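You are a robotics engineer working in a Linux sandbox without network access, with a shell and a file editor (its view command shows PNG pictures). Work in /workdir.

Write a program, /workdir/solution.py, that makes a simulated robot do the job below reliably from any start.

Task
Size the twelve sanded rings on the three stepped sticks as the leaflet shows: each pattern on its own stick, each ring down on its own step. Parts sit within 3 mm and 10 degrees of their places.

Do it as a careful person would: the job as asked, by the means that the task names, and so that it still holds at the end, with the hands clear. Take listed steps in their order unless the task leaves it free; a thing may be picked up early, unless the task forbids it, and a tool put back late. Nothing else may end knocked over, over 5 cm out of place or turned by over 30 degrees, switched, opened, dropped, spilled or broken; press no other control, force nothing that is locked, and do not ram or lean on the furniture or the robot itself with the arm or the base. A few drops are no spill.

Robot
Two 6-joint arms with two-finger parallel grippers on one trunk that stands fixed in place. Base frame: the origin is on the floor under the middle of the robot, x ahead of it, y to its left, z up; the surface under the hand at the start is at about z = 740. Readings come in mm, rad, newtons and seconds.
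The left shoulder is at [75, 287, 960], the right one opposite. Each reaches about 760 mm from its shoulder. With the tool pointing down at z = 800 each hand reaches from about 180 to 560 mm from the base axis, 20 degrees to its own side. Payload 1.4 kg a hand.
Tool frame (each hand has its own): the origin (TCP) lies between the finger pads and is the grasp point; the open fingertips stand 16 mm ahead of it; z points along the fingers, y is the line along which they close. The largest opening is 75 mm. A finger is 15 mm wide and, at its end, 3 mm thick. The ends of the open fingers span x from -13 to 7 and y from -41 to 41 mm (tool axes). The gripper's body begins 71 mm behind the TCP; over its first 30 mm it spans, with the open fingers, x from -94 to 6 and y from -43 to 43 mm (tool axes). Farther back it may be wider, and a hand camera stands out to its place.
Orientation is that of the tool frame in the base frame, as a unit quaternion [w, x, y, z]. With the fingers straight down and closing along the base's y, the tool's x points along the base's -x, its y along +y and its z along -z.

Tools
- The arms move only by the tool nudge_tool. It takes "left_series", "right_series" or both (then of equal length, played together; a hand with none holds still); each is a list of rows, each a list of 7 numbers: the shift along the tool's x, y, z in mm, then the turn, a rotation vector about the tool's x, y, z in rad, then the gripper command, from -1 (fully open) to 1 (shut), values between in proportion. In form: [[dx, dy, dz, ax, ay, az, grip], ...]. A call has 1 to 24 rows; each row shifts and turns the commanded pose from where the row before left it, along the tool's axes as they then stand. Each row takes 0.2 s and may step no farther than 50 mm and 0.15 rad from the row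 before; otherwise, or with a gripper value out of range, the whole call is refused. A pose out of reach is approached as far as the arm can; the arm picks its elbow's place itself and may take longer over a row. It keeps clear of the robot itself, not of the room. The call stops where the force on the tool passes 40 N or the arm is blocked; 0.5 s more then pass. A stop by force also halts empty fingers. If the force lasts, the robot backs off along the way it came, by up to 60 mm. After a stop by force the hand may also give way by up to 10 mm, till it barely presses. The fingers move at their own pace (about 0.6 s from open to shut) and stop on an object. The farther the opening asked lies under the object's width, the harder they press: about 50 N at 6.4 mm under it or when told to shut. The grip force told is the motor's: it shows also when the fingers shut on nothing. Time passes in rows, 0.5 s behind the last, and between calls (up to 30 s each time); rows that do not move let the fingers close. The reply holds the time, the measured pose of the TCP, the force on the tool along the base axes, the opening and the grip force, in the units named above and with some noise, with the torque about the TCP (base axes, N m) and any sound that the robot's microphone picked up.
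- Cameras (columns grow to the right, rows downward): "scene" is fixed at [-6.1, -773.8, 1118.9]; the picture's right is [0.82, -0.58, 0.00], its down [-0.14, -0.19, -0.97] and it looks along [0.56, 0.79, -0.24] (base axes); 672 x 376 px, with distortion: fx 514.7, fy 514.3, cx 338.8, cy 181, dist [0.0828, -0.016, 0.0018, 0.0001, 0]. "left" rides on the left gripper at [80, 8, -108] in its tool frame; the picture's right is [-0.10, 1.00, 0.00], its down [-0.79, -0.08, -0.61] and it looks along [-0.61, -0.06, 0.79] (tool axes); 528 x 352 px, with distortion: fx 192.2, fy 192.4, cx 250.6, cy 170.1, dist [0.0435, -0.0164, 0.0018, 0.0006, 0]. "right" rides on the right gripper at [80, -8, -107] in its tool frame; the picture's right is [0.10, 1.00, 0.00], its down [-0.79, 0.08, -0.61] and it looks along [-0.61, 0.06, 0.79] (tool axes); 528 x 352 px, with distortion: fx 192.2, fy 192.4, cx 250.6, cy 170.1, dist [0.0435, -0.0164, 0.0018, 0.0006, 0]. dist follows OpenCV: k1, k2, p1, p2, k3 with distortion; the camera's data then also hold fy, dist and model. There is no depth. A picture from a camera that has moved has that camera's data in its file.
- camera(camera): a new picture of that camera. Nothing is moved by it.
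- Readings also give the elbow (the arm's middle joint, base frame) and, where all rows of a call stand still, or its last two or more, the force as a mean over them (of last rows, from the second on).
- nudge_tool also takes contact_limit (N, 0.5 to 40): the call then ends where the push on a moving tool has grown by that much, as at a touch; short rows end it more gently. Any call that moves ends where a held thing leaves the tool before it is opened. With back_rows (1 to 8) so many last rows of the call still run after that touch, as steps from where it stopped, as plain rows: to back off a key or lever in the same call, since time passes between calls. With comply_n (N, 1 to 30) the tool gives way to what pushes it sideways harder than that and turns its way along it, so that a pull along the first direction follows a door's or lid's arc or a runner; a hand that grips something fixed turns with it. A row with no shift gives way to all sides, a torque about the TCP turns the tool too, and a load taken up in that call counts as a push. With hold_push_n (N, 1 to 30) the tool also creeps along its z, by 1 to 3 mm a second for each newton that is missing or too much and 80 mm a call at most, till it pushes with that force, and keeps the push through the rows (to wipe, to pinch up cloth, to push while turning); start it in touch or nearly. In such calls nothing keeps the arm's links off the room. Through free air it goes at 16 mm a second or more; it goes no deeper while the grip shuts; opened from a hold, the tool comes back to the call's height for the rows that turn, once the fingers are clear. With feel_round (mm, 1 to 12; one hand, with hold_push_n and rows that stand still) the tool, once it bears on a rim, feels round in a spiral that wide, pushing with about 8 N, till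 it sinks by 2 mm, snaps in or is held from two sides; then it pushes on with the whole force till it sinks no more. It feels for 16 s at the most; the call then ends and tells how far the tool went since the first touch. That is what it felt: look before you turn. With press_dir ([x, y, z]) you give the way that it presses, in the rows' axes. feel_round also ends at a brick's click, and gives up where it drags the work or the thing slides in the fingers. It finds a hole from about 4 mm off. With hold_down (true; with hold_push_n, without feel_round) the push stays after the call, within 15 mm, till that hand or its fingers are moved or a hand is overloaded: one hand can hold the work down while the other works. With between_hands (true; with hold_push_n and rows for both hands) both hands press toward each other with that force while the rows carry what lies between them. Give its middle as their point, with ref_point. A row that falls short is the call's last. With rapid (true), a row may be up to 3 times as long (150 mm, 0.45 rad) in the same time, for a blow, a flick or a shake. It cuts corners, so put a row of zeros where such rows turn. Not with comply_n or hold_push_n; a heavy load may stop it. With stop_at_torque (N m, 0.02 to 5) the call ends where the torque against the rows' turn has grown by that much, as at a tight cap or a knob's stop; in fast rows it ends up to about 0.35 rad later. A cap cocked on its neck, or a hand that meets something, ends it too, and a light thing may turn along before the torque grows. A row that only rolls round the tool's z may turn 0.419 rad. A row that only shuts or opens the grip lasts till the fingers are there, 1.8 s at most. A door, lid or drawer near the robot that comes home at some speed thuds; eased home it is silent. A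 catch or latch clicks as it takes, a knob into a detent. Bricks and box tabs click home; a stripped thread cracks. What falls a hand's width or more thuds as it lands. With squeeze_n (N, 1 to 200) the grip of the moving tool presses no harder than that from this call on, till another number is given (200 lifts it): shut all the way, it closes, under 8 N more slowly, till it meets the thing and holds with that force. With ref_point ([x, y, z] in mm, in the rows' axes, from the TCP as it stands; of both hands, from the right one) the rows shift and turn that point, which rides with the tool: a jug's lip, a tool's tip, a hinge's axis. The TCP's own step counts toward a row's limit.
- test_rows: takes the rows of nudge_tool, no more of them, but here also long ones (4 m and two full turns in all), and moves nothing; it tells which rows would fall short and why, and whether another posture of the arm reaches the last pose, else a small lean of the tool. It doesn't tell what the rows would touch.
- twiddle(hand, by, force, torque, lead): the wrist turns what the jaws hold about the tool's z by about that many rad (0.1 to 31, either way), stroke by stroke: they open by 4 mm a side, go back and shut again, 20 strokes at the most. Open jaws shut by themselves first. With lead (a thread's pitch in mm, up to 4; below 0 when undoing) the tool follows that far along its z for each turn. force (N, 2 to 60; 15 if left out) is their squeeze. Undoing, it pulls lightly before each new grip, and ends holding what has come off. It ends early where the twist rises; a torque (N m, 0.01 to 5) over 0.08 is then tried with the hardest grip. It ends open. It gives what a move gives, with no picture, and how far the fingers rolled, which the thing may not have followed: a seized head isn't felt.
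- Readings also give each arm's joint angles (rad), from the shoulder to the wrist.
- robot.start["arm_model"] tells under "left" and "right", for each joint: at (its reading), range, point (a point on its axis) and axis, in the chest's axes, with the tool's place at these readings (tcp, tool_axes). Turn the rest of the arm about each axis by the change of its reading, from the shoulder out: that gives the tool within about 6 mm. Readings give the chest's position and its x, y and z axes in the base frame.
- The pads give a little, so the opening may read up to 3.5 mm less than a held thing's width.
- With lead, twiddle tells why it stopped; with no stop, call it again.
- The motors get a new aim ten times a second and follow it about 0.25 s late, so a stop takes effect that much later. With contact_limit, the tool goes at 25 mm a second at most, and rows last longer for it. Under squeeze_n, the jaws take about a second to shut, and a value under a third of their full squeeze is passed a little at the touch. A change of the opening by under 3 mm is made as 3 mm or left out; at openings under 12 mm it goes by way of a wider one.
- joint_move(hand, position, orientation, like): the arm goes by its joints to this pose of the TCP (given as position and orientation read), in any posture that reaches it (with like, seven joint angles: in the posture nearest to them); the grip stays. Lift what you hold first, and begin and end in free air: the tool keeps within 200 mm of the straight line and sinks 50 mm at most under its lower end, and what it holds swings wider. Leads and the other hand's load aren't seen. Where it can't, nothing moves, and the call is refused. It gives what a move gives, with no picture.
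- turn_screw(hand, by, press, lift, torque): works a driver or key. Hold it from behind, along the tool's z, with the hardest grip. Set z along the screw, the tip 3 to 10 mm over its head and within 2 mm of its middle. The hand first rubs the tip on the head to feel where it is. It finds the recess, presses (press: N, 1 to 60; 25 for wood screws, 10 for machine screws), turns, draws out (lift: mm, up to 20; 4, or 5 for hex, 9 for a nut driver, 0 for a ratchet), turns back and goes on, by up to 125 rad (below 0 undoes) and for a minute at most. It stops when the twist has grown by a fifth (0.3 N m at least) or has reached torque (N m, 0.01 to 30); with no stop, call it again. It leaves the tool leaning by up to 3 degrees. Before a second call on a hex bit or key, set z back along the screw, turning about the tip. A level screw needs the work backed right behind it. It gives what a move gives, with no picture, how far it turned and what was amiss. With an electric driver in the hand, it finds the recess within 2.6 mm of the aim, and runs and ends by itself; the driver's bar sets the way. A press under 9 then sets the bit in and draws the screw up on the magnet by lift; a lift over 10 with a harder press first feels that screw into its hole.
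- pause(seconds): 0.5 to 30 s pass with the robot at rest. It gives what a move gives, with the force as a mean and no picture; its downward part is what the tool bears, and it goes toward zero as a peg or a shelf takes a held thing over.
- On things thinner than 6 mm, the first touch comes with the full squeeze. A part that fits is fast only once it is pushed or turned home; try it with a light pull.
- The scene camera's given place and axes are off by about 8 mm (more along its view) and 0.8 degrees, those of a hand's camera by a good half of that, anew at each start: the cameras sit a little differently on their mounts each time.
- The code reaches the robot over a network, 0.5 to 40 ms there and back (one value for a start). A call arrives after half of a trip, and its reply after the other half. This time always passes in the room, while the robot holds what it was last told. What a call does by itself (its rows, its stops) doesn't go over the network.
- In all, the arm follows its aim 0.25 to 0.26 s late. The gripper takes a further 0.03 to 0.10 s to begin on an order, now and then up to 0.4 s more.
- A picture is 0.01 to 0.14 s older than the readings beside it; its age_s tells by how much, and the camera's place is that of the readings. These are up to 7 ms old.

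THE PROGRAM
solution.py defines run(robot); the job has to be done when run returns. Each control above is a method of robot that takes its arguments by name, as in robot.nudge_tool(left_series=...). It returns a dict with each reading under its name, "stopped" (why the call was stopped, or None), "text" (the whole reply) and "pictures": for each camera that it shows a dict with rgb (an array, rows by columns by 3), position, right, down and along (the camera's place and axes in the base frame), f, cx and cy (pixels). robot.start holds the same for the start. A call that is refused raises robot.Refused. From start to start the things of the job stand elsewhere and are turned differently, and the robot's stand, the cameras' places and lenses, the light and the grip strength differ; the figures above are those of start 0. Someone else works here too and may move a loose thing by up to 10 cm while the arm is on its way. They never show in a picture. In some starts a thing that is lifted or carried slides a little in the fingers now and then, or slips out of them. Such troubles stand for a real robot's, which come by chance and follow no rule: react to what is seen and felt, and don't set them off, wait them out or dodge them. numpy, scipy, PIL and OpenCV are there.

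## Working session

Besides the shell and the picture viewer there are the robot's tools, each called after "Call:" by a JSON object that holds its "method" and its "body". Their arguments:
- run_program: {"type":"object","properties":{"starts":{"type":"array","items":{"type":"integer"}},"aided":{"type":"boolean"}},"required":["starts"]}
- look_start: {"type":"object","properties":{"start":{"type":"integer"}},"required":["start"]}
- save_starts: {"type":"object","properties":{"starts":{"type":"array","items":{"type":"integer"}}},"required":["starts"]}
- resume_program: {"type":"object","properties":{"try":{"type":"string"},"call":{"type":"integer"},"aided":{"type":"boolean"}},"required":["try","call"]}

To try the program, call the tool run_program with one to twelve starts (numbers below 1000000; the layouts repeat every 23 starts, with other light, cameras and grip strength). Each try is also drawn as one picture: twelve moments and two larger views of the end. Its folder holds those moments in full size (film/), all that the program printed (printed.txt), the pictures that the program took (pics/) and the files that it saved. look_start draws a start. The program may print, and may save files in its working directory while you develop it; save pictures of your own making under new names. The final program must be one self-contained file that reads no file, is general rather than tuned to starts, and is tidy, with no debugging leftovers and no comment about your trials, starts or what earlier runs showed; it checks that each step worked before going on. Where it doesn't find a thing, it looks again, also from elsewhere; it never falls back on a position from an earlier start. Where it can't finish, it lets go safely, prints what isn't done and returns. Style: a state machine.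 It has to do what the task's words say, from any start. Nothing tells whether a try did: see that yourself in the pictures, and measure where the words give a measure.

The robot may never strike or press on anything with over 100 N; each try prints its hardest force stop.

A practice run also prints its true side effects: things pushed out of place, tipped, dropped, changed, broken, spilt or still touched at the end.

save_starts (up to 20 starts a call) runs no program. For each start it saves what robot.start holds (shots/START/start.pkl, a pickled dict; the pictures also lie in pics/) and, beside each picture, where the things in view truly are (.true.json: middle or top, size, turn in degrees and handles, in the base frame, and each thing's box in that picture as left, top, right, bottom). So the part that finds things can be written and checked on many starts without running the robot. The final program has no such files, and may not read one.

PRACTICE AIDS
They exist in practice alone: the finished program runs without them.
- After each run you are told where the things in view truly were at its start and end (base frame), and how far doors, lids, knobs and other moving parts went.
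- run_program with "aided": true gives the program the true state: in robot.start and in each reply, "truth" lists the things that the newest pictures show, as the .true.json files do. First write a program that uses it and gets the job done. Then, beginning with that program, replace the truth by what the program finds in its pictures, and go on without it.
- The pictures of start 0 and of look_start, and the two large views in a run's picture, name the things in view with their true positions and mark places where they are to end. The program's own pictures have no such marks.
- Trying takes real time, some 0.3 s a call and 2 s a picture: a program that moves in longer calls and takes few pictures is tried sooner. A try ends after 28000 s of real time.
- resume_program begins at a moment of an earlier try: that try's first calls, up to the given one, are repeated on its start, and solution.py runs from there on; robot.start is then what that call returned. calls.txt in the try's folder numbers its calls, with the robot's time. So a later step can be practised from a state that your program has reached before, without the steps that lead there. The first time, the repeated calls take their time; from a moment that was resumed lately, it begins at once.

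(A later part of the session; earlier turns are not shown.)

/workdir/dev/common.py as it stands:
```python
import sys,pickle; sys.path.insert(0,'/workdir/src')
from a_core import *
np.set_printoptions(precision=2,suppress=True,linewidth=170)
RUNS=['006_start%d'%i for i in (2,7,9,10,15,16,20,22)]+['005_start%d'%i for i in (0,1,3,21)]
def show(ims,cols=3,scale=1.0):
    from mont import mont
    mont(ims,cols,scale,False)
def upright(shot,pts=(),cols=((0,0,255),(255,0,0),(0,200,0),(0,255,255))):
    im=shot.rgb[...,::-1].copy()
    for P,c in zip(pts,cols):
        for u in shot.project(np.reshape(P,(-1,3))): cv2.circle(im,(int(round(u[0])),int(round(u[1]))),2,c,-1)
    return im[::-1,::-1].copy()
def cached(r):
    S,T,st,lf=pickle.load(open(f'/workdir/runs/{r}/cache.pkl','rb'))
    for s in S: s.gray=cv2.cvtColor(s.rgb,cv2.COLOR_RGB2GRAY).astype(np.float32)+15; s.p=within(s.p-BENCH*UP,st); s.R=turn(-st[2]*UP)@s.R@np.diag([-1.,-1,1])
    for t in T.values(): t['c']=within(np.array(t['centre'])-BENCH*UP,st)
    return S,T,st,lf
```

```bash
cd /workdir; python3 dev/p1.py | grep NONE; sed -n 420,860p solution.py
```

```text
4 [625 -10] 0 3s r30>r40 l45 l45 r30>r40 r45 NONE r30>r40 r45 l45 r40 r45 l45
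    seen = shot.shows(uv) & (np.linalg.norm(grid - shot.p, axis=-1) < 380)
    level, (by_x, by_y) = sample(image, uv), np.gradient(uv, axis=(0, 1))
    radii = np.array([8.9, 9.9, 10.9, 11.9])
    merit = np.zeros((len(radii),) + seen.shape, np.float32)
    for c, s, _ in radial(np.arange(12) * np.pi / 12).tolist():
        across = (c * by_y - s * by_x)[..., ::-1] * np.float32([1, -1])
        across *= 4 / (np.hypot(across[..., :1], across[..., 1:]) + 1e-6)
        below, above = level - sample(image, uv + across), level - sample(image, uv - across)
        for way, votes in ((1, ridge(below, above) * seen), (-1, ridge(above, below) * seen)):
            for layer, radius in zip(merit, radii):
                layer += np.roll(votes, (-round(way * radius * c), -round(way * radius * s)), (0, 1)) / 24
    best = merit.max(0)
    peaks = np.argwhere((best > 0.2) & (best == cv2.dilate(best, np.ones((15, 15)))))
    return [(grid[i, j], radii[merit[:, i, j].argmax()]) for i, j in peaks]


def find_stone(shot, foot, radius, angles):
    """The direction of the stone on a ring's wall, and how much bluer than the rest each side is."""
    points = foot + (radius + 3) * radial(angles) + HEIGHTS[0] / 2 * UP
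    blue = np.mean([shot.tints(points + shift * UP)[:, 0] for shift in (-1, 0, 1)], 0)
    blue -= np.median(shot.tints(foot + (radius - WALL / 2) * radial(angles) + HEIGHTS[0] * UP)[:, 0])
    return bearing(np.maximum(blue - 0.5 * blue.max(), 0) @ radial(angles)), blue


def sharpness(shot, point):
    """Pixels per mm on a level surface at this point, along the line of sight."""
    return shot.f * (shot.p[2] - point[2]) / np.sum((shot.p - point) ** 2)


class Sighting:
    """A ring's rim fitted to one picture, and what that picture tells about the ring's pattern."""

    def __init__(self, shot, image, middle, radius):
        self.eye, self.middle, self.radius, self.located = shot.p, np.array(middle, float), radius, shot.located
        spokes, steps = radial(AROUND), np.arange(-8, 8.1, 0.5)
        for scale in (2.0, 1.5, 1.0, 1.0):
            points = self.middle + self.radius * spokes
            uv, across = shot.normals(points, np.cross(UP, spokes), spokes)
            clear = shot.shows(uv) & ~covered(shot, points)
            level = sample(image, uv[:, None] + steps[:, None] * across[:, None])
            crest = 2 * level[:, 8:-8] - level[:, 2:-14] - level[:, 14:-2]
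            weight = np.maximum(crest - 0.5 * crest.max(1, keepdims=True), 0) ** 2 + 1e-9
            off = weight @ steps[8:-8] / weight.sum(1)
            slope = shot.slope(points, across)
            drift = np.c_[slope[:, :2], (slope * spokes).sum(1)]
            weighted = drift.T * clear * np.tanh(np.maximum(crest.max(1), 0) / 0.15) / (1 + (off / scale) ** 2)
            step = np.linalg.solve(weighted @ drift + np.eye(3), weighted @ off)
            self.middle[:2] += step[:2]
            self.radius += step[2]
        self.shown, self.sharpness = clear.mean(), sharpness(shot, self.middle)
        self.merit = (ridge(level[:, 16] - level[:, 8], level[:, 16] - level[:, 24]) * clear).sum() / max(clear.sum(), 54)
        self.silver = np.median(shot.tints(points)[:, 1]) > -0.6 and 8 < self.radius < 12.8
        self.beads, self.beads_weight = self.find_beads(shot, image)
        self.stone, self.stone_strength, self.bare = self.look_round(shot)

    def for_height(self, height):
        """The rim's middle and radius if the ring is this high."""
        scale = 1 + (RIM - height) / (self.eye[2] - self.middle[2])
        return self.eye + scale * (self.middle - self.eye), scale * self.radius

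    def find_beads(self, shot, image):
        """How much brighter the near wall is at the beads than at the dark bands beside them."""
        middle, radius = self.for_height(HEIGHTS[1])
        sight = shot.p - middle
        spokes = radial(bearing(sight) + np.linspace(-1, 1, 25))
        points = (middle + (radius + WALL / 2) * spokes - np.array([4.0, 6.4, 8.7])[:, None, None] * UP).reshape(-1, 3)
        uv = shot.project(points)
        upper, beads, lower = sample(image, uv).reshape(3, -1).mean(1)
        clear = (shot.shows(uv) & ~covered(shot, points)).all()
        return beads - max(upper, lower), clear * np.clip(shot.f * np.hypot(*sight[:2]) / (sight @ sight) - 1, 0, 1)

    def look_round(self, shot):
        """The direction and strength of the bluest spot on the wall, and the sides plainly without one."""
        middle, radius = self.for_height(HEIGHTS[0])
        stone, blue = find_stone(shot, middle - HEIGHTS[0] * UP, radius + WALL / 2, AROUND)
        points, sight = middle + (radius + 3.5) * radial(AROUND) - HEIGHTS[0] / 2 * UP, shot.p - middle
        facing = radial(AROUND) @ sight > 0.1 * np.linalg.norm(sight)
        bare = facing & shot.shows(shot.project(points)) & ~covered(shot, points) & (blue < 0.08)
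        return stone, blue.max(), bare & (np.linalg.norm(sight) < 290)


class Ring:
    """A loose ring and the evidence for its pattern and size."""

    def __init__(self, sighting):
        self.sightings, self.widths, self.earlier = [], [], np.zeros((3, 4))
        self.stone, self.stone_strength, self.bare = None, 0, np.zeros(len(AROUND), bool)
        self.pattern, self.spot, self.shunned = 0, None, []
        self.add(sighting)

    def add(self, sighting):
        self.sightings.append(sighting)
        self.bare |= sighting.bare
        self.radius = sighting.radius + WALL / 2
        self.place()
        if sighting.stone_strength > max(0.16, 0.7 * self.stone_strength):
            self.stone, self.stone_strength = sighting.stone, sighting.stone_strength

    def place(self):
        """Takes the ring's foot from the latest sighting."""
        height = HEIGHTS[self.pattern]
        self.spot = self.sightings[-1].for_height(height)[0] - height * UP

    def carried(self, spot, swing):
        """Notes that the ring was set down at a spot, turned by swing."""
        self.earlier, self.sightings, self.shunned = self.looks(), [], []
        self.spot, self.stone_strength = spot, 0
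        self.stone = None if self.stone is None else wrap(self.stone + swing)
        self.bare = np.roll(self.bare, round(swing / AROUND[1]))

    def facing(self):
        """Where the stone points, or else the middle of the sides not yet seen."""
        return bearing(~self.bare @ radial(AROUND)) if self.stone is None else self.stone

    def looks(self):
        """How badly the rim and the wall fit each pattern and size."""
        costs, seen = self.earlier.copy(), self.sightings
        if not seen:
            return costs
        weights = np.array([s.sharpness ** 2 * (1 if s.located else 0.1) for s in seen])
        for pattern, height in enumerate(HEIGHTS):
            middles, radii = map(np.array, zip(*(s.for_height(height) for s in seen)))
            scatter = ((middles - weights @ middles / weights.sum()) ** 2).sum(1) * weights
            miss = weights @ radii / weights.sum() - (np.array(DIAMETERS) - WALL) / 2
            costs[pattern] += 2 * np.log1p(scatter / 0.6).sum() + np.minimum((miss / 0.25) ** 2, 20)
        costs[1] += np.clip(sum(s.beads_weight * (0.05 - s.beads) / 0.02 for s in seen), -10, 10)
        return np.minimum(costs - costs.min(), 20)

    def costs(self):
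        """How badly all the evidence fits each pattern and size."""
        costs = self.looks()
        if self.stone is None:
            costs[0] += -np.log(1.03 - self.bare.mean()) + 10 * (self.bare.mean() > 0.93)
        else:
            costs[1:] += 25
        for width in self.widths:
            over = width - np.array(DIAMETERS)
            costs[1:] += 30 * (np.abs(over) > 1)
            costs[0] += np.where(np.abs(over) <= 1, 0, np.where((over > 0) & (over < 5), 3, 30))
        return costs - costs.min()


class Bench:
    """The loose rings, kept up to date from each picture."""

    def __init__(self):
        self.rings = []

    def observe(self, shot, on_stand=False):
        """Takes in a picture; returns the known rings that it shows in their places."""
        image = cv2.GaussianBlur(np.log(shot.gray), (0, 0), 0.8)
        rims = [(ring.spot + RIM * UP, ring.radius - WALL / 2) for ring in self.rings]
        rims += likely_rims(shot, image, RIM, AREA)
        rims += likely_rims(shot, image, STAND_TOP + RIM, STAND) if on_stand else []
        found = [Sighting(shot, image, *rim) for rim in rims
                 if sharpness(shot, rim[0]) > 0.7 and shot.shows(shot.project(rim[0][None]))[0]]
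        found = sorted((s for s in found if s.silver and s.merit > 0.35 and s.shown > 0.7), key=lambda s: -s.merit)
        found = [s for i, s in enumerate(found) if all(np.linalg.norm(s.middle - t.middle) > 18 for t in found[:i])]
        seen = []
        for sighting in found:
            ring = next((ring for ring in self.rings if np.linalg.norm(sighting.middle - ring.spot - RIM * UP) < 10), None)
            if ring is not None:
                ring.add(sighting)
                seen.append(ring)
            elif sighting.merit > 0.55:
                self.rings.append(Ring(sighting))
        return seen

    def forget(self, ring):
        self.rings = [other for other in self.rings if other is not ring]

    def assign(self, slots):
        """Shares the rings out among the open (pattern, size) slots; gives {slot: (ring, cost)}."""
        if not self.rings:
            return {}
        costs = np.array([[table[slot] for slot in slots] for table in (ring.costs() for ring in self.rings)])
        doubt = [8 * max(0.8 - max((s.merit for s in ring.sightings), default=1), 0) for ring in self.rings]
        shares = {}
        for row, column in zip(*linear_sum_assignment(costs + np.array(doubt)[:, None])):
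            ring = self.rings[row]
            ring.pattern, shares[slots[column]] = slots[column][0], (ring, costs[row, column])
            if ring.sightings:
                ring.place()
        return shares


# ---------------------------------------------------------------------------------------- arms

class Blocked(Exception):
    """A move could not be made or finished."""


class Arm:
    """One arm, moved and read in the stand's frame; its errors and its friction are made up for."""

    FRICTION = np.array([2.5, 17, 7, 8, 4, 4]) / 1000
    STRAIGHT_ELBOW = 0.58
    SQUEEZE = 12
    BEARING = 12

    def __init__(self, robot, side, locator):
        self.robot, self.side, self.locator = robot, side, locator
        self.sign = 1 if side == "left" else -1
        self.chain = Chain(robot.start, side)
        self.read(robot.start)
        p, R, motion = self.chain.forward(self.q)
        self.aim, self.command, self.grip = self.q, (p, R), -1.0
        self.friction = np.array([-self.FRICTION, self.FRICTION])
        self.slack, self.stuck = np.zeros(6), np.zeros(6)
        self.home_motion = motion[:3]
        shot = Shot(robot.start["pictures"][side])
        self.mount = (shot.p - p) @ R, R.T @ shot.R

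    def read(self, reply):
        self.reading = {name: [float(x) for x in reply[f"{self.side}_{key}"]] for name, key in
                        (("position", "position"), ("orientation", "orientation"), ("like", "joint angles"))}
        self.q = np.array(self.reading["like"])[Chain.JOINTS]
        self.opening = float(reply[self.side + "_opening"])
        self.push = np.linalg.norm(reply[self.side + "_ft_force"])

    def forward(self, q):
        p, R, motion = self.locator.tool(self, q, self.slack)
        back = turn(-self.locator.stand[2] * UP)
        return within(p, self.locator.stand), back @ R, np.vstack([back @ motion[:3], back @ motion[3:]])

    def pose(self):
        """The pose (x, y, z, heading, tilt) that the hand has got to."""
        p, R, _ = self.forward(self.q)
        heading = wrap(bearing(R[:, 1]) - np.pi / 2)
        pose = np.array([0, 0, 0, heading, np.arcsin(R[:, 2] @ radial(heading))])
        return np.r_[p - tool_at(pose)[0], pose[3:]]

    def outward(self, p):
        """The heading from the shoulder to a point."""
        return bearing(p[:3] - within(self.chain.points[0], self.locator.stand))

    def nearest(self, forward, q, p, R):
        """The joint readings near q that bring the tool closest to p and R, and the miss that is left."""
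        low, high = self.chain.limits.T + [[0.08], [-0.08]]
        low[2] = self.STRAIGHT_ELBOW
        for _ in range(25):
            at, axes, motion = forward(q)
            miss, motion = np.r_[p - at, 200 * turn_of(R @ axes.T)], motion * np.repeat([[1], [200]], 3, 0)
            for _ in range(2):
                step = motion.T @ np.linalg.solve(motion @ motion.T + 30 * np.eye(6), miss)
                motion[:, ((q <= low) & (step < 0)) | ((q >= high) & (step > 0))] = 0
            if np.abs(step).max() < 1e-4:
                break
            q = np.clip(q + step * min(1, 0.5 / np.abs(step).max()), low, high)
        return q, np.linalg.norm(miss)

    def solve(self, pose):
        """The joint readings for a pose, or None unless both they and the true joints are in range."""
        q = np.r_[-self.sign * self.outward(pose), Locator.POSTURE[1:]]
        q, miss = self.nearest(self.forward, q, *tool_at(pose))
        if miss < 0.5 and q[2] < 1:
            miss = self.nearest(self.chain.forward, q, *self.locator.tool(self, q, self.slack)[:2])[1]
        return q if miss < 0.5 else None

    def move(self, *poses, opening=None, stride=30, rest=1):
        """Moves straight from pose to pose, stride mm a row, as nearly as the joints allow."""
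        path = [self.q]
        for start, end in zip((self.pose(),) + poses, poses):
            for pose in between(start, end, stride)[1:]:
                q, miss = self.nearest(self.forward, path[-1], *tool_at(pose))
                path.append(q)
        if miss > 20:
            raise Blocked("a pose is out of reach")
        self.follow(path[1:], opening, rest)

    def settle(self, pose, tolerance=1.5, tries=5):
        """Mends a small miss, sparing the joints that would have to reverse; returns what is left."""
        (p, R), scale = tool_at(pose), np.repeat([1, 100], 3)
        for _ in range(tries):
            _, axes, motion = self.forward(self.q)
            if np.linalg.norm((self.pose() - pose)[:3]) < tolerance or self.push > self.BEARING:
                break
            reach = pose[:3] - p
            motion[:3] += np.cross(motion[3:].T, reach).T
            motion, miss = motion * scale[:, None], np.r_[(pose - self.pose())[:3], turn_of(R @ axes.T)] * scale
            way, cost = self.aim - self.q - self.friction.mean(0), np.full(6, 60.0)
            for _ in range(3):
                step = np.linalg.solve(motion.T @ motion + np.diag(cost ** 2), motion.T @ miss)
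                cost = np.where(step * way < 0, 60 + 3.5e6 * self.FRICTION ** 2, cost)
            self.follow([self.q + step], rest=2)
        return (self.pose() - pose)[:3]

    def fingers(self, opening):
        """Eases off any push, then opens or shuts the fingers; returns the opening they come to."""
        self.run([self.q + np.clip(self.aim - self.q, *self.lead_range())], opening, rest=4 if opening else 7)
        return self.opening

    def lead_range(self):
        """How far each joint's aim may lie below and above its reading without moving it."""
        return self.friction.mean(0) + np.outer([-0.4, 0.4], self.friction[1] - self.friction[0])

    def follow(self, path, opening=None, rest=1):
        """Runs through the joint readings, aiming ahead of each by the joints' friction."""
        before, slack, aims = self.q, self.slack, []
        q, lead, extra, (low, high) = before, self.aim - before, self.stuck, self.lead_range()
        for target in path:
            lead = np.clip(lead + 600 * self.FRICTION * (target - q),
                           np.minimum(lead + np.minimum(extra, 0), low), np.maximum(lead + np.maximum(extra, 0), high))
            aims.append(target + np.clip(lead, -self.FRICTION - 0.025, self.FRICTION + 0.025))
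            q, extra, slack = target, 0, np.clip(slack + (target - q) / 0.003, -1, 1)
        self.run(aims, opening, rest)
        asked, moved, self.slack = q - before, self.q - before, slack
        self.stuck = 0.3 * self.FRICTION * np.sign(asked) * (np.abs(asked) > 0.001) * (moved * asked < 0.3 * asked ** 2)
        if np.abs(asked).max() < 0.04 * (len(path) + rest):
            slid = np.array([[-1], [1]]) * moved * (moved * slack > 0) > 0.006
            self.friction += 0.15 * slid * np.clip(self.aim - self.q - self.friction, -0.01, 0.01)

    def rows_to(self, aim):
        """Rows that take the commanded pose to an aim, each making up for the rounding of the last."""
        (p, R), (goal, axes, _), rows = self.command, self.chain.forward(aim), []
        parts = int(max(np.linalg.norm(goal - p) / 49, np.linalg.norm(turn_of(R.T @ axes)) / 0.148)) + 1
        for left in range(parts, 0, -1):
            shift, swing = ((goal - p) @ R / left).round(1), (turn_of(R.T @ axes) / left).round(4)
            p, R = p + R @ shift, R @ turn(swing)
            rows.append(shift.tolist() + swing.tolist())
        self.aim, self.command = aim, (p, R)
        return rows

    def run(self, aims, opening, rest):
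        """Commands the joints through these aims, then holds still for rest rows."""
        if opening is not None:
            self.grip = float(np.clip(1 - opening / 37.5, -1, 1))
        rows = [row for aim in aims for row in self.rows_to(aim)] + [[0.0] * 6] * rest
        for first in range(0, len(rows), 24):
            series = [row + [self.grip] for row in rows[first:first + 24]]
            reply = self.robot.nudge_tool(**{self.side + "_series": series}, squeeze_n=self.SQUEEZE)
            self.read(reply)
            if reply["stopped"] or "out of reach" in reply["text"]:
                raise Blocked("the arm was stopped" if reply["stopped"] else "the arm fell short")

    def anchor(self):
        """Commands the pose that the arm has, as a stop leaves the commanded pose in doubt."""
        self.aim, self.command = self.q, self.chain.forward(self.q)[:2]
        with suppress(self.robot.Refused):
            self.read(self.robot.joint_move(hand=self.side, **self.reading))

    def picture(self):
        return Shot(self.robot.camera(camera=self.side)["pictures"][self.side])

    def look(self):
        """A new picture with its true pose, and with the gripper masked out."""
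        shot = self.picture()
        shot.p, shot.R = self.mount
        outward, mirror = np.array([0, self.opening / 2, 0]), np.array([1, self.sign, 1])
        finger = np.vstack([FINGER, [[6.5, 25, -50], [6.5, 25.5, -66], [6.5, 0, -84], [-75, 2, -70]]]) + outward
        shot.hide(finger)
        shot.hide(finger * [1, -1, 1])
        shot.hide((np.array([[6.5, y, z] for y in (-35.5, 24) for z in (-64, -74)]) + outward) * mirror)
        shot.hide(np.array([[6.5, y, z] for y in (-35, 41) for z in (-73, -110)]) * mirror)
        shot.located = self.locator.locate(self, shot)
        shot.p, shot.R = within(shot.p, self.locator.stand), turn(-self.locator.stand[2] * UP) @ shot.R
        return shot

    def calibrate(self, views):
        """Finds the camera's true seat on the hand from pictures of the fingers at known openings."""
        spans = [(0.35, 0.95, 6), (0.08, 0.92, 6), (0.2, 0.8, 4), (0.5, 0.5, 1), (0.12, 0.9, 6), (0.08, 0.9, 8)]
        brights = [(0, -1, 0)] * 3 + [(0.6, 0, 0.8)] + [(0, 1, 0)] * 2
        marks = np.array([(a + part * (b - a), unit(b - a), bright)
                          for a, b, span, bright in zip(FINGER, FINGER[1:], spans, brights)
                          for part in np.linspace(*span)])
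        (p, R), change = self.mount, np.zeros(6)
        stiffness = np.diag(1 / np.array([2.5, 3.5, 8, 0.005, 0.005, 0.005]) ** 2)
        for reach in (24, 16, 10, 6, 4, 4):
            information, pull, misses = stiffness.copy(), -stiffness @ change, []
            for shot, opening in views:
                shot.p, shot.R = p + R @ change[:3], R @ turn(change[3:])
                finger = marks + [[0, opening / 2, 0], [0, 0, 0], [0, 0, 0]]
                points, along, bright = np.vstack([finger, finger * [1, -1, 1]]).transpose(1, 0, 2)
                found, across, off = shot.edges(points, along, bright, reach)
                slope = shot.slope(points[found], across)
                drift = -np.hstack([slope @ R, np.cross(points[found] - shot.p, slope) @ R])
                weighted = drift.T / (0.25 + reach ** 2 / 360 + off ** 2 / 4)
                information, pull = information + weighted @ drift, pull + weighted @ off
                misses += list(np.abs(off))
            change += np.linalg.solve(information, pull)
        if np.sum(np.array(misses) < 1) < 1.2 * len(marks) * len(views):
            return False
        self.mount = p + R @ change[:3], R @ turn(change[3:])
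        return True


# ------------------------------------------------------------------------------------ planning

DEG = np.pi / 180
ABOVE = TIP + 12
BODY = 185
Plan = namedtuple("Plan", "arm ring pick drop opening")


@cache
def hand_points(opening):
    """Points on the fingers, the gripper's body and its camera, in the tool's axes."""
    finger = [(x, opening / 2 + part * np.interp(-z, (-16, 12, 50), (3, 7.5, 23)), z)
              for z in range(16, -71, -7) for x in np.linspace(0.89 * z - 19, 6.3, (42 - z) // 8) for part in (0, 1)]
    body = list(product(range(-94, 7, 20), (14, 43), range(-71, -200, -20)))
    camera = [(88, 8, -118) + 19 * unit(v) for v in product((-1, 0, 1), repeat=3) if any(v)]
    half = np.array(finger + body + camera)
    return np.vstack([half, half * [1, -1, 1]])


def backed(pose, distance, rise=0):
    return np.r_[pose[:3] - distance * radial(pose[3]) + rise * UP, pose[3:]]


def eye_of(arm, pose):
    p, R = tool_at(pose)
    return p + R @ arm.mount[0]


def aiming(arm, pick):
    """The pose over a ring from which the camera sees it well."""
    return backed(pick, 0, max(32, 105 + pick[2] - eye_of(arm, pick)[2]))


class Planner:
    """Finds poses and routes that the arms can reach and that touch nothing."""

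    def __init__(self, locator, bench, arms):
        self.locator, self.bench, self.arms = locator, bench, arms
        self.entries = cache(self.entries)

    def from_base(self, x, y, z, heading=0, tilt=10 * DEG):
        return np.r_[within([x, y, z], self.locator.stand), heading - self.locator.stand[2], tilt]

    def clear(self, pose, opening, margin, ring=None, stick=None):
        """Whether the hand keeps the margin from everything but the given ring or stick.

        It has to stay ahead of the robot's body, and high beside the work area, where other things may stand.
        """
        p, R = tool_at(pose)
        points = p + hand_points(round(opening)) @ R.T
        x, y, z = points.T
        z = np.clip(pose[2], z - margin, z)
        base = placed(points, self.locator.stand)
        behind, beside, _ = within(base, self.locator.leaflet).T
        posts = np.array([(0, at, 12, TIP) for at in STICK_Y if at != stick]
```

```bash
cd /workdir; sed -n 860,1315p solution.py
```

```text
        posts = np.array([(0, at, 12, TIP) for at in STICK_Y if at != stick]
                         + [(*other.spot[:2], other.radius + 2, other.spot[2] + 13)
                            for other in self.bench.rings if other is not ring]).T[..., None]
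        return not (np.any((np.hypot(x - posts[0], y - posts[1]) < posts[2] + margin) & (z < posts[3]))
                    or np.any((x > STAND[0] - margin) & (x < STAND[1] + margin)
                              & (np.abs(y) < STAND[3] + margin) & (z < STAND_TOP))
                    or np.any((np.abs(beside) < 215 + margin) & (behind + margin > z * np.tan(LEAFLET_LEAN)))
                    or np.any((np.abs(y) > max(380, abs(pose[1]) + 40)) & (z < 75))
                    or np.abs(y).max() > 495 or base[:, 0].min() < BODY)

    def reaches(self, arm, pose):
        """The joint readings for a pose that leaves some reach to spare and keeps off the other arm."""
        if placed(pose[:3], self.locator.stand)[1] * arm.sign < -190:
            return None
        return arm.solve(np.r_[pose[:3] + 4 * radial(arm.outward(pose)), pose[3:]])

    def workable(self, arm, pose, opening, margin, ring):
        return (self.clear(pose, opening, margin, ring)
                and all(self.reaches(arm, each) is not None for each in (pose, aiming(arm, pose))))

    def route(self, arm, goal, opening):
        """The lowest clear way from where the hand is: up, across and down."""
        start = arm.pose()
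        detour = self.from_base(430, 200 * arm.sign, 160)
        for height, via in [(height, []) for height in (28, 50, 90, 160)] + [(160, [detour])]:
            way = [raised(start, max(start[2], height)), *via, raised(goal, max(goal[2], height))]
            if all(self.clear(pose, opening, 10) for a, b in zip(way, way[1:]) for pose in between(a, b, 15)):
                break
        return way + [goal]

    def view(self, spot, swing):
        """An arm and a pose that look down on a spot, from a side that differs by swing; or None."""
        for tilt, arm in product(np.arange(5, 46, 10) * DEG, self.arms):
            if placed(spot, self.locator.stand)[1] * arm.sign > -40:
                pose = np.r_[0, 0, 0, arm.outward(spot) + swing, tilt]
                pose[:3] = spot - (90 + 110 * tilt) * radial(pose[3]) + 175 * UP - eye_of(arm, pose)
                if self.clear(pose, 75, 15) and self.reaches(arm, pose) is not None:
                    return arm, pose
        return None

    def entries(self, pattern):
        """The ways in which a hand can go down a stick, as (cost, arm, heading, tilt), best first."""
        found, foot = [], np.array([0, STICK_Y[pattern], SEATS[0]])
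        for arm, swing, tilt in product(self.arms, range(-50, 51, 5), (40, 45, 50, 55)):
            pose = np.r_[foot, arm.outward(foot) + swing * DEG, tilt * DEG]
            if abs(pose[3]) < 45 * DEG and self.clear(pose, 40, 5, stick=foot[1]):
                q = self.reaches(arm, raised(pose, ABOVE))
                if q is not None:
                    found.append((0.4 * abs(swing) + 1.5 * (tilt - 40) + 80 * max(1 - q[2], 0), arm, *pose[3:]))
        return sorted(found, key=lambda entry: entry[0])

    @staticmethod
    def strain(arm, pose):
        """How awkward a pose on the bench is for an arm."""
        return 0.4 * abs(pose[3] - arm.outward(pose)) / DEG + 5 * max(pose[4] / DEG - 45, 0)

    def threadings(self, ring, slot):
        """Ways to take a ring straight to its step, a stone toward the labels, as (cost, arm, pick, drop)."""
        pattern, size = slot
        if pattern == 0 and ring.stone is None:
            return
        for cost, arm, heading, tilt in self.entries(pattern):
            drop = np.array([0, STICK_Y[pattern], SEATS[size], heading, tilt])
            headings = ([heading + wrap(ring.stone - np.pi)] if pattern == 0
                        else arm.outward(ring.spot) + np.arange(-90, 91, 15) * DEG)
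            for pick in (np.r_[ring.spot, h, tilt + lean * DEG] for h in headings for lean in (0, -5, 5)):
                if pick[4] < 51 * DEG and abs(pick[3] - arm.outward(pick)) < 100 * DEG:
                    yield cost + self.strain(arm, pick) + 4 * abs(pick[4] - tilt) / DEG, arm, pick, drop

    def free_spots(self, ring):
        """Places between the arms with room for a ring, best first."""
        spots = np.array([self.from_base(x, y, 0)[:3] for x in range(360, 521, 20) for y in range(-140, 141, 20)])
        others = np.array([other.spot for other in self.bench.rings if other is not ring] + [np.zeros(3)])
        room = np.linalg.norm(spots[:, None] - others, axis=2).min(1)
        cost = np.linalg.norm(spots - self.from_base(420, 0, 0)[:3], axis=1) + 8 * np.maximum(65 - room, 0)
        best = []
        for spot in spots[np.argsort(cost)]:
            if all(np.linalg.norm(spot - other) > 50 for other in best):
                best.append(spot)
        return best[:3]

    def shifts(self, ring, slot):
        """Ways to set a ring down between the arms, a stone turned toward the robot, as (cost, arm, pick, drop)."""
        swings, stone = np.arange(-105, 106, 15) * DEG, ring.facing() if slot[0] == 0 else None
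        _, taker, entry, _ = self.entries(slot[0])[0]
        for (rank, spot), arm in product(enumerate(self.free_spots(ring)), self.arms):
            ideal, ends = np.pi + taker.outward(spot) - entry, arm.outward(spot) + swings
            for start in arm.outward(ring.spot) + swings:
                off = 0 if stone is None else abs(wrap(stone - start))
                pinched = 200 * (35 * DEG < off < 130 * DEG)
                for end, tilt in product(ends, np.array([20, 30, 40, 45, 50]) * DEG):
                    pick, drop = np.r_[ring.spot, start, tilt], np.r_[spot, end, tilt]
                    wrong = 0 if stone is None else max(abs(wrap(stone + end - start - ideal)) / DEG - 20, 0)
                    yield (self.strain(arm, pick) + self.strain(arm, drop) + 0.5 * abs(tilt / DEG - 30)
                           + wrong + pinched + 20 * rank), arm, pick, drop

    def plan(self, ring, slot, at_hand):
        """The best way to bring a ring on, or None; a pick that the hand is set for is preferred."""
        def ranked(ways):
            return sorted(ways, key=lambda way: way[0] - 40 * at_hand(*way[1:3]))

        @cache
        def workable(arm, pose, gap):
            return self.workable(arm, np.array(pose), DIAMETERS[slot[1]] + gap, gap / 2 - 1, ring)

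        if not self.entries(slot[0]):
            return None
        threadings, shifts = cache(lambda: ranked(self.threadings(ring, slot))), cache(lambda: ranked(self.shifts(ring, slot)))
        for gap, ways in product((15, 9), (threadings, shifts)):
            for _, arm, pick, drop in ways():
                if (all(abs(pick[3] - heading) > 20 * DEG for heading in ring.shunned)
                        and workable(arm, tuple(pick), gap) and (drop[2] > 0 or workable(arm, tuple(drop), gap))):
                    return Plan(arm, ring, pick, drop, DIAMETERS[slot[1]] + gap)
        return None

    def way_down(self, arm, ring):
        """A pose at which the arm can set down the ring that it holds, or None."""
        tilt = min(arm.pose()[4], 48 * DEG)
        drops = [np.r_[spot, arm.outward(spot) + swing * DEG, tilt]
                 for swing in (0, -30, 30, -60, 60) for spot in self.free_spots(ring)]
        return next((drop for drop in drops if self.workable(arm, drop, 40, 5, ring)), None)


# --------------------------------------------------------------------------------------- the job

VIEWS = [(-290, -260), (-180, -260), (-70, -260), (30, -250), (-70, -80), (-180, -80), (-290, -80),
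         (-290, 80), (-180, 80), (-70, 80), (30, 250), (-70, 260), (-180, 260), (-290, 260)]
SEARCHES = [((-40, 0), -35 * DEG), ((50, 0), 35 * DEG), ((0, 0), 0), ((25, 80), 0), ((25, -80), 0)]
TRIES = 40


class Job:
    """The state machine. Each state is a method that returns the next one, or None at the end."""

    def __init__(self, robot):
        self.refused, self.locator, self.bench = robot.Refused, Locator(), Bench()
        self.arms = [Arm(robot, side, self.locator) for side in ("right", "left")]
        self.planner = Planner(self.locator, self.bench, self.arms)
        self.slots = [(pattern, size) for size in range(4) for pattern in range(3)]
        self.undone = list(self.slots)
        self.plan = None                    # how the ring in work is being moved
        self.seen = []                      # the rings that the last look showed, until the hand moves on
        self.width = None                   # the opening at which a ring is held
        self.resume = self.calibrate        # the state that follows a recovery
        self.tries = self.searches = self.stops = 0

    def run(self):
        state = self.calibrate
        while state is not None:
            try:
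                state = state()
            except (Blocked, self.refused):
                self.stops += 1
                state = self.recover if self.stops < TRIES else self.abandon if self.stops < TRIES + 3 else None
        for pattern, size in self.undone:
            print(f"Not done: the {SIZES[size]} {PATTERNS[pattern]} ring is not in its place.")

    # Helpers

    def parking(self, arm):
        return self.planner.from_base(310, 360 * arm.sign, 260)

    def travel(self, arm, goal, opening=None):
        """Takes an arm to a pose, after parking the other one."""
        if arm is not self.arm:
            self.travel(self.arm, self.parking(self.arm))
            self.arm = arm
        self.seen = []
        arm.move(*self.planner.route(arm, goal, opening or arm.opening), opening=opening, rest=2)

    def look(self):
        self.seen = self.bench.observe(self.arm.look(), on_stand=self.searches > 0)

    def view(self, spot, swing=0):
        view = self.planner.view(spot, swing) or self.planner.view(spot, 0)
        if view:
            self.travel(*view, opening=75)
            self.look()

    def shares(self):
        """The ring for each open slot, where one fits well enough."""
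        return {slot: ring for slot, (ring, cost) in self.bench.assign(self.slots).items() if cost < 15}

    def at_hand(self, arm, pick):
        """Whether the hand hovers where it can go straight down to this pick."""
        off = self.arm.pose() - aiming(arm, pick)
        return arm is self.arm and np.linalg.norm(off[:2]) < 14 and abs(off[2]) < 30 and np.abs(off[3:]).max() < 8 * DEG

    def holding(self):
        return self.width is not None and abs(self.arm.opening - self.width) < 5

    def check_hold(self):
        if not self.holding():
            raise Blocked("the ring has left the fingers")

    def release(self):
        self.width = None
        self.arm.fingers(self.plan.opening)

    def lower(self, pose):
        """Eases the hand down to a pose; False if something keeps it off."""
        arm = self.arm
        arm.move(backed(pose, 0, 11), stride=10, rest=2)
        arm.settle(raised(pose, min(arm.pose()[2], pose[2] + 11)), tolerance=2.5, tries=3)
        arm.move(backed(pose, 0, 1), stride=5, rest=2)
        return np.linalg.norm(arm.settle(raised(pose, min(arm.pose()[2], pose[2])))) < 4

    def gauge(self, pose):
        """Shuts the fingers round a stick; gives the greatest width from this pose upward."""
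        arm = self.arm
        for _ in range(4):
            arm.move(pose, stride=6, rest=2)
            arm.settle(pose, tolerance=2.2, tries=4)
            arm.fingers(0)
            if abs(arm.pose()[2] - pose[2]) < 3:
                return arm.opening
            self.release()
            arm.move(backed(pose, 0, 12), stride=8)
        raise Blocked("the hand does not come to the height to feel at")

    # States

    def calibrate(self):
        """Finds how each camera sits on its hand, with the fingers seen against the wall."""
        for arm in self.arms:
            self.arm = arm
            arm.move(self.parking(arm))
            for heading, tilt in ((0, 65), (-25, 60), (15, 50)):
                arm.move(self.planner.from_base(400, 360 * arm.sign, 310, heading * DEG * arm.sign, tilt * DEG),
                         opening=75, rest=3)
                views = [(arm.picture(), arm.opening)]
                arm.fingers(25)
                if arm.calibrate(views + [(arm.picture(), arm.opening)]):
                    break
            arm.move(self.parking(arm), opening=75)
        return self.find_stand

    def find_stand(self):
        """Finds the stand by its labels and the paper strip, and then the leaflet behind it."""
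        self.resume = self.find_stand
        locator, views = self.locator, [(400, 220, 190, -10, 10), (400, 0, 170, -15, 10), (490, 100, 170, -15, 30)]
        for first, way in product(range(len(views)), (1, -1)):
            locator.forget()
            shots = []
            for arm in self.arms[::way]:
                self.arm = arm
                for x, y, z, heading, tilt in views[first:] + views[:first]:
                    arm.move(self.planner.from_base(x, y * arm.sign, z, heading * DEG * arm.sign, tilt * DEG), rest=2)
                    if not locator.known:
                        locator.search(0, [arm.look()], (0, 0), (110, 150), 6)
                    shots.append(arm.look())
                if len(locator.known) == 1:
                    locator.search(1, shots, (70, 0), (45, 180), 5)
                arm.move(self.parking(arm))
            if sum(shot.located for shot in shots) >= 5:
                return self.survey
        return None

    def survey(self):
        """Looks over the whole bench."""
        self.resume = self.choose
        for x, y in VIEWS:
            self.view(np.array([x, y, 0.0]))
        return self.choose

    def search(self):
        """Looks for missing rings, starting under the hand, from other places each time."""
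        (dx, dy), swing = SEARCHES[self.searches % len(SEARCHES)]
        self.searches += 1
        here, spots = self.arm.pose()[:3] * [1, 1, 0], [np.array([x + dx, y + dy, 0.0]) for x, y in VIEWS]
        for spot in sorted([here] + spots, key=lambda spot: np.linalg.norm(spot - here)):
            self.view(spot, swing)
            if len(self.shares()) == len(self.slots):
                break
        return self.choose

    def choose(self):
        """Decides which ring is next and how to take it."""
        self.resume, self.tries = self.choose, self.tries + 1
        if not self.slots:
            return self.finish
        if self.tries > TRIES:
            return self.give_up
        slot, shares = self.slots[0], self.shares()
        if slot not in shares:
            return self.search if self.searches < 2 * len(SEARCHES) else self.give_up
        if len(shares) < len(self.slots) and self.searches < 2:
            return self.search
        ring = shares[slot]
        self.plan = self.planner.plan(ring, slot, self.at_hand)
        if self.plan is None:
            self.bench.forget(ring)
            return self.search
        return self.grasp if ring in self.seen and self.at_hand(self.plan.arm, self.plan.pick) else self.aim

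    def aim(self):
        """Looks closely at the ring from just over it."""
        arm, ring, pick, _, opening = self.plan
        ring.shunned.append(pick[3])
        self.travel(arm, aiming(arm, pick), opening)
        self.look()
        if ring in self.seen:
            ring.shunned.pop()
        else:
            self.view(ring.spot)
            if ring not in self.seen:
                self.bench.forget(ring)
        return self.choose

    def grasp(self):
        """Goes down round the ring, shuts the fingers and checks the ring's size between them."""
        arm, ring, pick, drop, opening = self.plan
        self.seen = []
        ring.shunned.append(pick[3])
        arm.move(aiming(arm, pick), opening=opening, stride=10, rest=0)
        if not self.lower(pick) or not DIAMETERS[-1] - 1.5 < arm.fingers(0) < DIAMETERS[0] + 5:
            return self.let_go
        self.width = arm.opening
        ring.widths.append(self.width)
        ring.shunned.pop()
        if drop[2] > 0 and self.shares().get(self.slots[0]) is not ring:
            return self.let_go
        arm.move(backed(pick, 0, 28), stride=12)
        self.check_hold()
        return self.thread if drop[2] > 0 else self.set_down

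    def set_down(self):
        """Puts the ring down where it is easier to take."""
        arm, ring, pick, drop, _ = self.plan
        self.travel(arm, backed(drop, 0, 28))
        self.check_hold()
        self.lower(drop)
        ring.carried(arm.pose()[:3] * [1, 1, 0], drop[3] - pick[3])
        return self.let_go

    def let_go(self):
        """Leaves the ring on the bench and sees how it lies."""
        self.release()
        self.arm.move(aiming(self.arm, self.arm.pose()), stride=15, rest=2)
        self.look()
        return self.choose

    def thread(self):
        """Carries the ring over the stick's tip and down to just over its step."""
        arm, drop = self.arm, self.plan.drop
        above = raised(drop, ABOVE)
        self.travel(arm, raised(backed(drop, 85), 50))
        self.check_hold()
        self.resume = self.check
        arm.move(backed(above, 45, 6), above, stride=25, rest=2)
        arm.look()
        arm.settle(above, tolerance=2)
        self.check_hold()
        for z, tolerance in ((TIP - 18, 2), (drop[2] + STEP + 4, 1.5)):
            arm.move(raised(drop, z), stride=8, rest=2)
            if arm.settle(raised(drop, z), tolerance, tries=3)[2] > 6:
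                raise Blocked("the ring does not go down the stick")
            self.check_hold()
        return self.seat

    def seat(self):
        """Lowers the ring the last step and lets go."""
        self.arm.move(backed(self.plan.drop, 0, 3), stride=4, rest=2)
        self.release()
        return self.check

    def check(self):
        """Feels that the ring is on its own step and is not wedged on the shoulder over it."""
        (arm, ring, _, drop, opening), (pattern, size) = self.plan, self.slots[0]
        least, self.tries = DIAMETERS[size] - 0.8, self.tries + 1
        if self.tries > TRIES:
            arm.move(backed(drop, 50, 30), stride=12)
            return self.give_up
        if np.linalg.norm((arm.pose() - drop)[:2]) > 12:
            self.travel(arm, backed(drop, 50, STEP), opening)
        if self.gauge(backed(drop, 0, HEIGHTS[pattern] + 3.5)) > least:
            return self.unwedge
        self.release()
        seated = self.gauge(backed(drop, 0, 3.5)) > least
        self.release()
        arm.move(backed(drop, 35, 22), stride=12, rest=2)
        self.bench.forget(ring)
        if not seated:
            return self.choose
        return self.face_stone if PATTERNS[pattern] == "stone" else self.tick_off

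    def unwedge(self):
        """Lifts a wedged ring off the shoulder and lets it slide down by itself."""
        self.width = self.arm.opening
        self.arm.move(backed(self.plan.drop, 0, STEP + 13), stride=5, rest=2)
        self.release()
        return self.check

    def face_stone(self):
        """Turns a stone ring on its stick until the stone faces the label."""
        arm, drop = self.arm, self.plan.drop
        stone, blue = find_stone(arm.look(), drop[:3], DIAMETERS[self.slots[0][1]] / 2,
                                 np.pi + drop[3] + np.linspace(-1.5, 1.5, 87))
        swing = wrap(np.pi - stone) if blue.max() > 0.16 else np.pi
        if abs(swing) < 5 * DEG:
            return self.tick_off
        half = np.r_[0, 0, 0, np.clip(swing / 2, -20 * DEG, 20 * DEG), 0]
        arm.move(backed(drop - half, 0, 8), stride=12)
        self.gauge(backed(drop - half, 0, 3.5))
        arm.move(backed(drop + half, 0, 5), stride=12, rest=2)
        self.release()
        return self.check

    def tick_off(self):
        self.undone.remove(self.slots.pop(0))
        self.tries = self.searches = self.stops = 0
        return self.choose

    def give_up(self):
        """Leaves a stick whose next ring cannot be placed, as the smaller ones would block it."""
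        self.slots = [slot for slot in self.slots if slot[0] != self.slots[0][0]]
        self.tries = self.searches = 0
        return self.choose

    def recover(self):
        """After a stop or a slip: frees the hand, and sets down a ring that it still holds."""
        arm = self.arm
        arm.anchor()
        pose, at_stick = arm.pose(), self.resume == self.check
        if self.holding() and pose[2] > 8:
            drop = self.planner.way_down(arm, self.plan.ring) if self.stops < TRIES / 2 else None
            if drop is not None:
                arm.move(raised(pose, max(pose[2], ABOVE) if at_stick else pose[2] + 20), stride=10)
                self.plan, self.resume = self.plan._replace(drop=drop), self.choose
                return self.set_down
            self.lower(raised(pose, self.plan.drop[2]))
        elif self.width is not None and not self.holding():
            self.bench.forget(self.plan.ring)
        self.width = None
        arm.fingers(max(arm.opening, 40))
        if pose[2] < ABOVE:
            near_body = placed(pose[:3], self.locator.stand)[0] < 2 * BODY
            arm.move(backed(arm.pose(), -15 if near_body else 15, 25), stride=10, rest=2)
        return self.resume

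    def abandon(self):
        """Ends a job that is stopped again and again, with the fingers open."""
        self.arm.fingers(max(self.arm.opening, 40))
        return self.finish

    def finish(self):
        """Takes the hand clear of the work."""
        self.travel(self.arm, self.parking(self.arm), 75)
        return None


def run(robot):
    Job(robot).run()
```

```bash
cd /workdir; cat dev/p1.py; python3 dev/p1.py
```

```text
"""offline planner check on the 23 layouts with true ring places"""
from common import *
from d_plan import *
import json,glob,time
PN=('turquoise ring','beaded band','plain band')
class FR:
    def __init__(s,start): s.start=start
class R0(Ring):
    def __init__(s,t,st,k):
        s.spot=(np.array(t['centre'])-st)*[1,1,0]; s.radius=DIAMETERS[k]/2; s.shunned=[]; s.stone=wrap(np.radians(t['yaw']-90)) if 'turq' in t['name'] else None
STANDS=pickle.load(open('/workdir/dev/stands.pkl','rb'))
def layout(n):
    T={}
    for f in glob.glob(f'/workdir/shots/{n}/pics/*.true.json'):
        d=json.load(open(f))
        for t in (d if isinstance(d,list) else d.get('things',d)): T[t['name']]=t
    return T
for n in map(int,sys.argv[1:]) if sys.argv[1:] else range(23):
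    T=layout(n); fr=FR(pickle.load(open(f'/workdir/shots/{n}/start.pkl','rb'))); lo=Locator(); st=np.r_[STANDS[n],740.]
    lo.state[:6]=st[0],st[1],0,st[0]+55,st[1],0; B=Bench(); arms=[Arm(fr,h,lo) for h in ('right','left')]; P=Planner(lo,B,arms)
    R={(p,k):R0(T[SIZES[k]+' '+PN[p]],st,k) for k in range(4) for p in range(3) if SIZES[k]+' '+PN[p] in T}; B.rings=list(R.values()); t0=time.time(); out=[]
    nv=sum(P.view(np.array([x,y,0.]),0) is None for x,y in [*product((-290,-180,-70),(-260,-80,80,260)),(30,-250),(30,250)])
    for slot,r in R.items():
        s=''
        for i in range(4):
            pl=P.plan(r,slot,lambda a,p:0)
            if pl is None: s+='NONE'; break
            s+='%s%.0f%s'%(pl.arm.side[0],pl.pick[4]/DEG,'!' if pl.opening<DIAMETERS[slot[1]]+12 else '')
            if pl.drop[2]>0: s+='/%.0f'%(pl.drop[4]/DEG) if abs(pl.drop[4]-pl.pick[4])>.01 else ''; break
            s+='>'; r.spot=pl.drop[:3]; r.stone=None if r.stone is None else wrap(r.stone+pl.drop[3]-pl.pick[3])
        B.rings.remove(r); out.append(s)
    print(n,st[:2].astype(int),nv,'%.0fs'%(time.time()-t0),' '.join(out))
0 [625 -10] 0 2s r30>r40 r45 l45 r45 r45 l45 r40 r45 l45 r45 r45 l45
1 [675  90] 0 2s l50/55 r30>l45 l45 l50/55 l45 l45 r50/55 l45 l45 l50/55 l45 l45
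2 [625 -60] 0 2s r40 r45 l45 l30>r40 r45 l45 r40 r45 r45/50 l30>r40 r45 l45
3 [625 -10] 0 2s r40 l45 l45 r45 r45 l45 r40 r45 r50/55 r40 r45 l45
4 [625 -10] 0 3s r30>r40 l45 l45 r30>r40 r45 NONE r30>r40 r45 l45 r40 r45 l45
5 [625 -10] 0 2s r40 r45 l45 r45 r45 l45 l50/55 r45 l45 r20>r40 r45 l45
6 [625 -10] 0 2s r40 r45 l45 r45/50 r45 l45 r30>r40 r45 r50/55 l45>r40 r45 l45
7 [625  40] 0 2s r45 l45 l40 l45/50 r45/50 l40 r30>r45 l45 l40 l30>r45 l45 l40
8 [625 -10] 0 3s r40>r40 r45 l40 l45!>r40 r45 l45 r40 r45 l45 l30>r40 r45 l45
9 [625  40] 0 2s r30>r45 l45 l40 l45/50 r45/50 l40 r45 l45 l40 r45 l45 l40
10 [625 -10] 0 2s r40 r45 l45 l40>r40 r45 r50/55 r40 r45 r50/55 l30>r40 l45 l45
11 [625 -10] 0 2s r40 r45 l45 r40 r45 r50/55 r40 l45 l45 l30>r40 r45 l45
12 [625 -60] 0 1s r40 r45 l45 r40 r45 l45 r40 r45 l45 r40 r45 l45
13 [625 -10] 0 1s r40 r45 l45 r40 r45 l45 r40 r45 l40 r40 l45 l45
14 [625 -10] 0 2s r30>r40 r45 l45 l30>r40 r45 l45 l50/55 l45 l45 r40 r45 l40
15 [625 -60] 0 2s r40 l45/50 l45 r30>r40 r45 r45/50 r40 r45 l45 r40 r45 r45/50
16 [625 -60] 0 2s l30>r40 r45 l45 r40 r45 r45/50 r40 r45 r45/50 l30>r40 r45 l45
17 [625 -60] 0 2s r30>r40 r45 l45 l30>r40 r45 l45 l30>r40 r45 l45 r40 r45 l45
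18 [625 -10] 0 2s r20>r40 r45 l45 r30>r40 r45 l45 r40 r45 l45 r45 l45 l45
19 [625 -10] 0 2s r40 r45 l45 r45 r45 l45 r30>r40 l45 l45 l30>r40 r45 l45
20 [625 -60] 0 2s r30>r40 l45/50 l45 r40 r45 l45 r40 r45 l45 l30>r40 r45 l45
21 [675  90] 0 3s r40>l50/55 l45 l45 l20>r50/55 l45 l45 l30>r50/55 l45 r50>l45 l50/55 l45 l45
22 [675  40] 0 2s r45/50 l45/50 l45 r45/50 l45/50 r30>l45 r45/50 l45/50 l45 l30>r45/50 r30>l45/50 l45
```

```bash
cd /workdir; cat dev/x4.py
```

```text
import pickle
def run(robot):
    lo=Locator(); lo.state[:3]=0; a=Arm(robot,'right',lo); a.move(np.r_[310,-360,260,0,.17]); a.move(np.r_[450,-200,120,0,.6]); out=[]
    for z,y,h,t in product((0,70),(-420,-350,-280,-200,-130,-60,0,60,130,190),range(-90,151,30),(20,40,50)):
        p,R=a.command; rows=[]; poses=[np.r_[x,y,z,h*DEG,t*DEG] for x in range(440,200,-10)]
        if not -110<h-a.outward(poses[12])/DEG<110: continue
        for pose in poses:
            p1,R1=tool_at(pose); rows.append([*map(float,(p1-p)@R),*map(float,turn_of(R.T@R1)),-1.0]); p,R=p1,R1
        try: text=robot.test_rows(right_series=rows)['text']
        except robot.Refused as e: text='REFUSED '+str(e)
        out.append((poses,text))
    pickle.dump((robot.start,out),open('map.pkl','wb'))
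```

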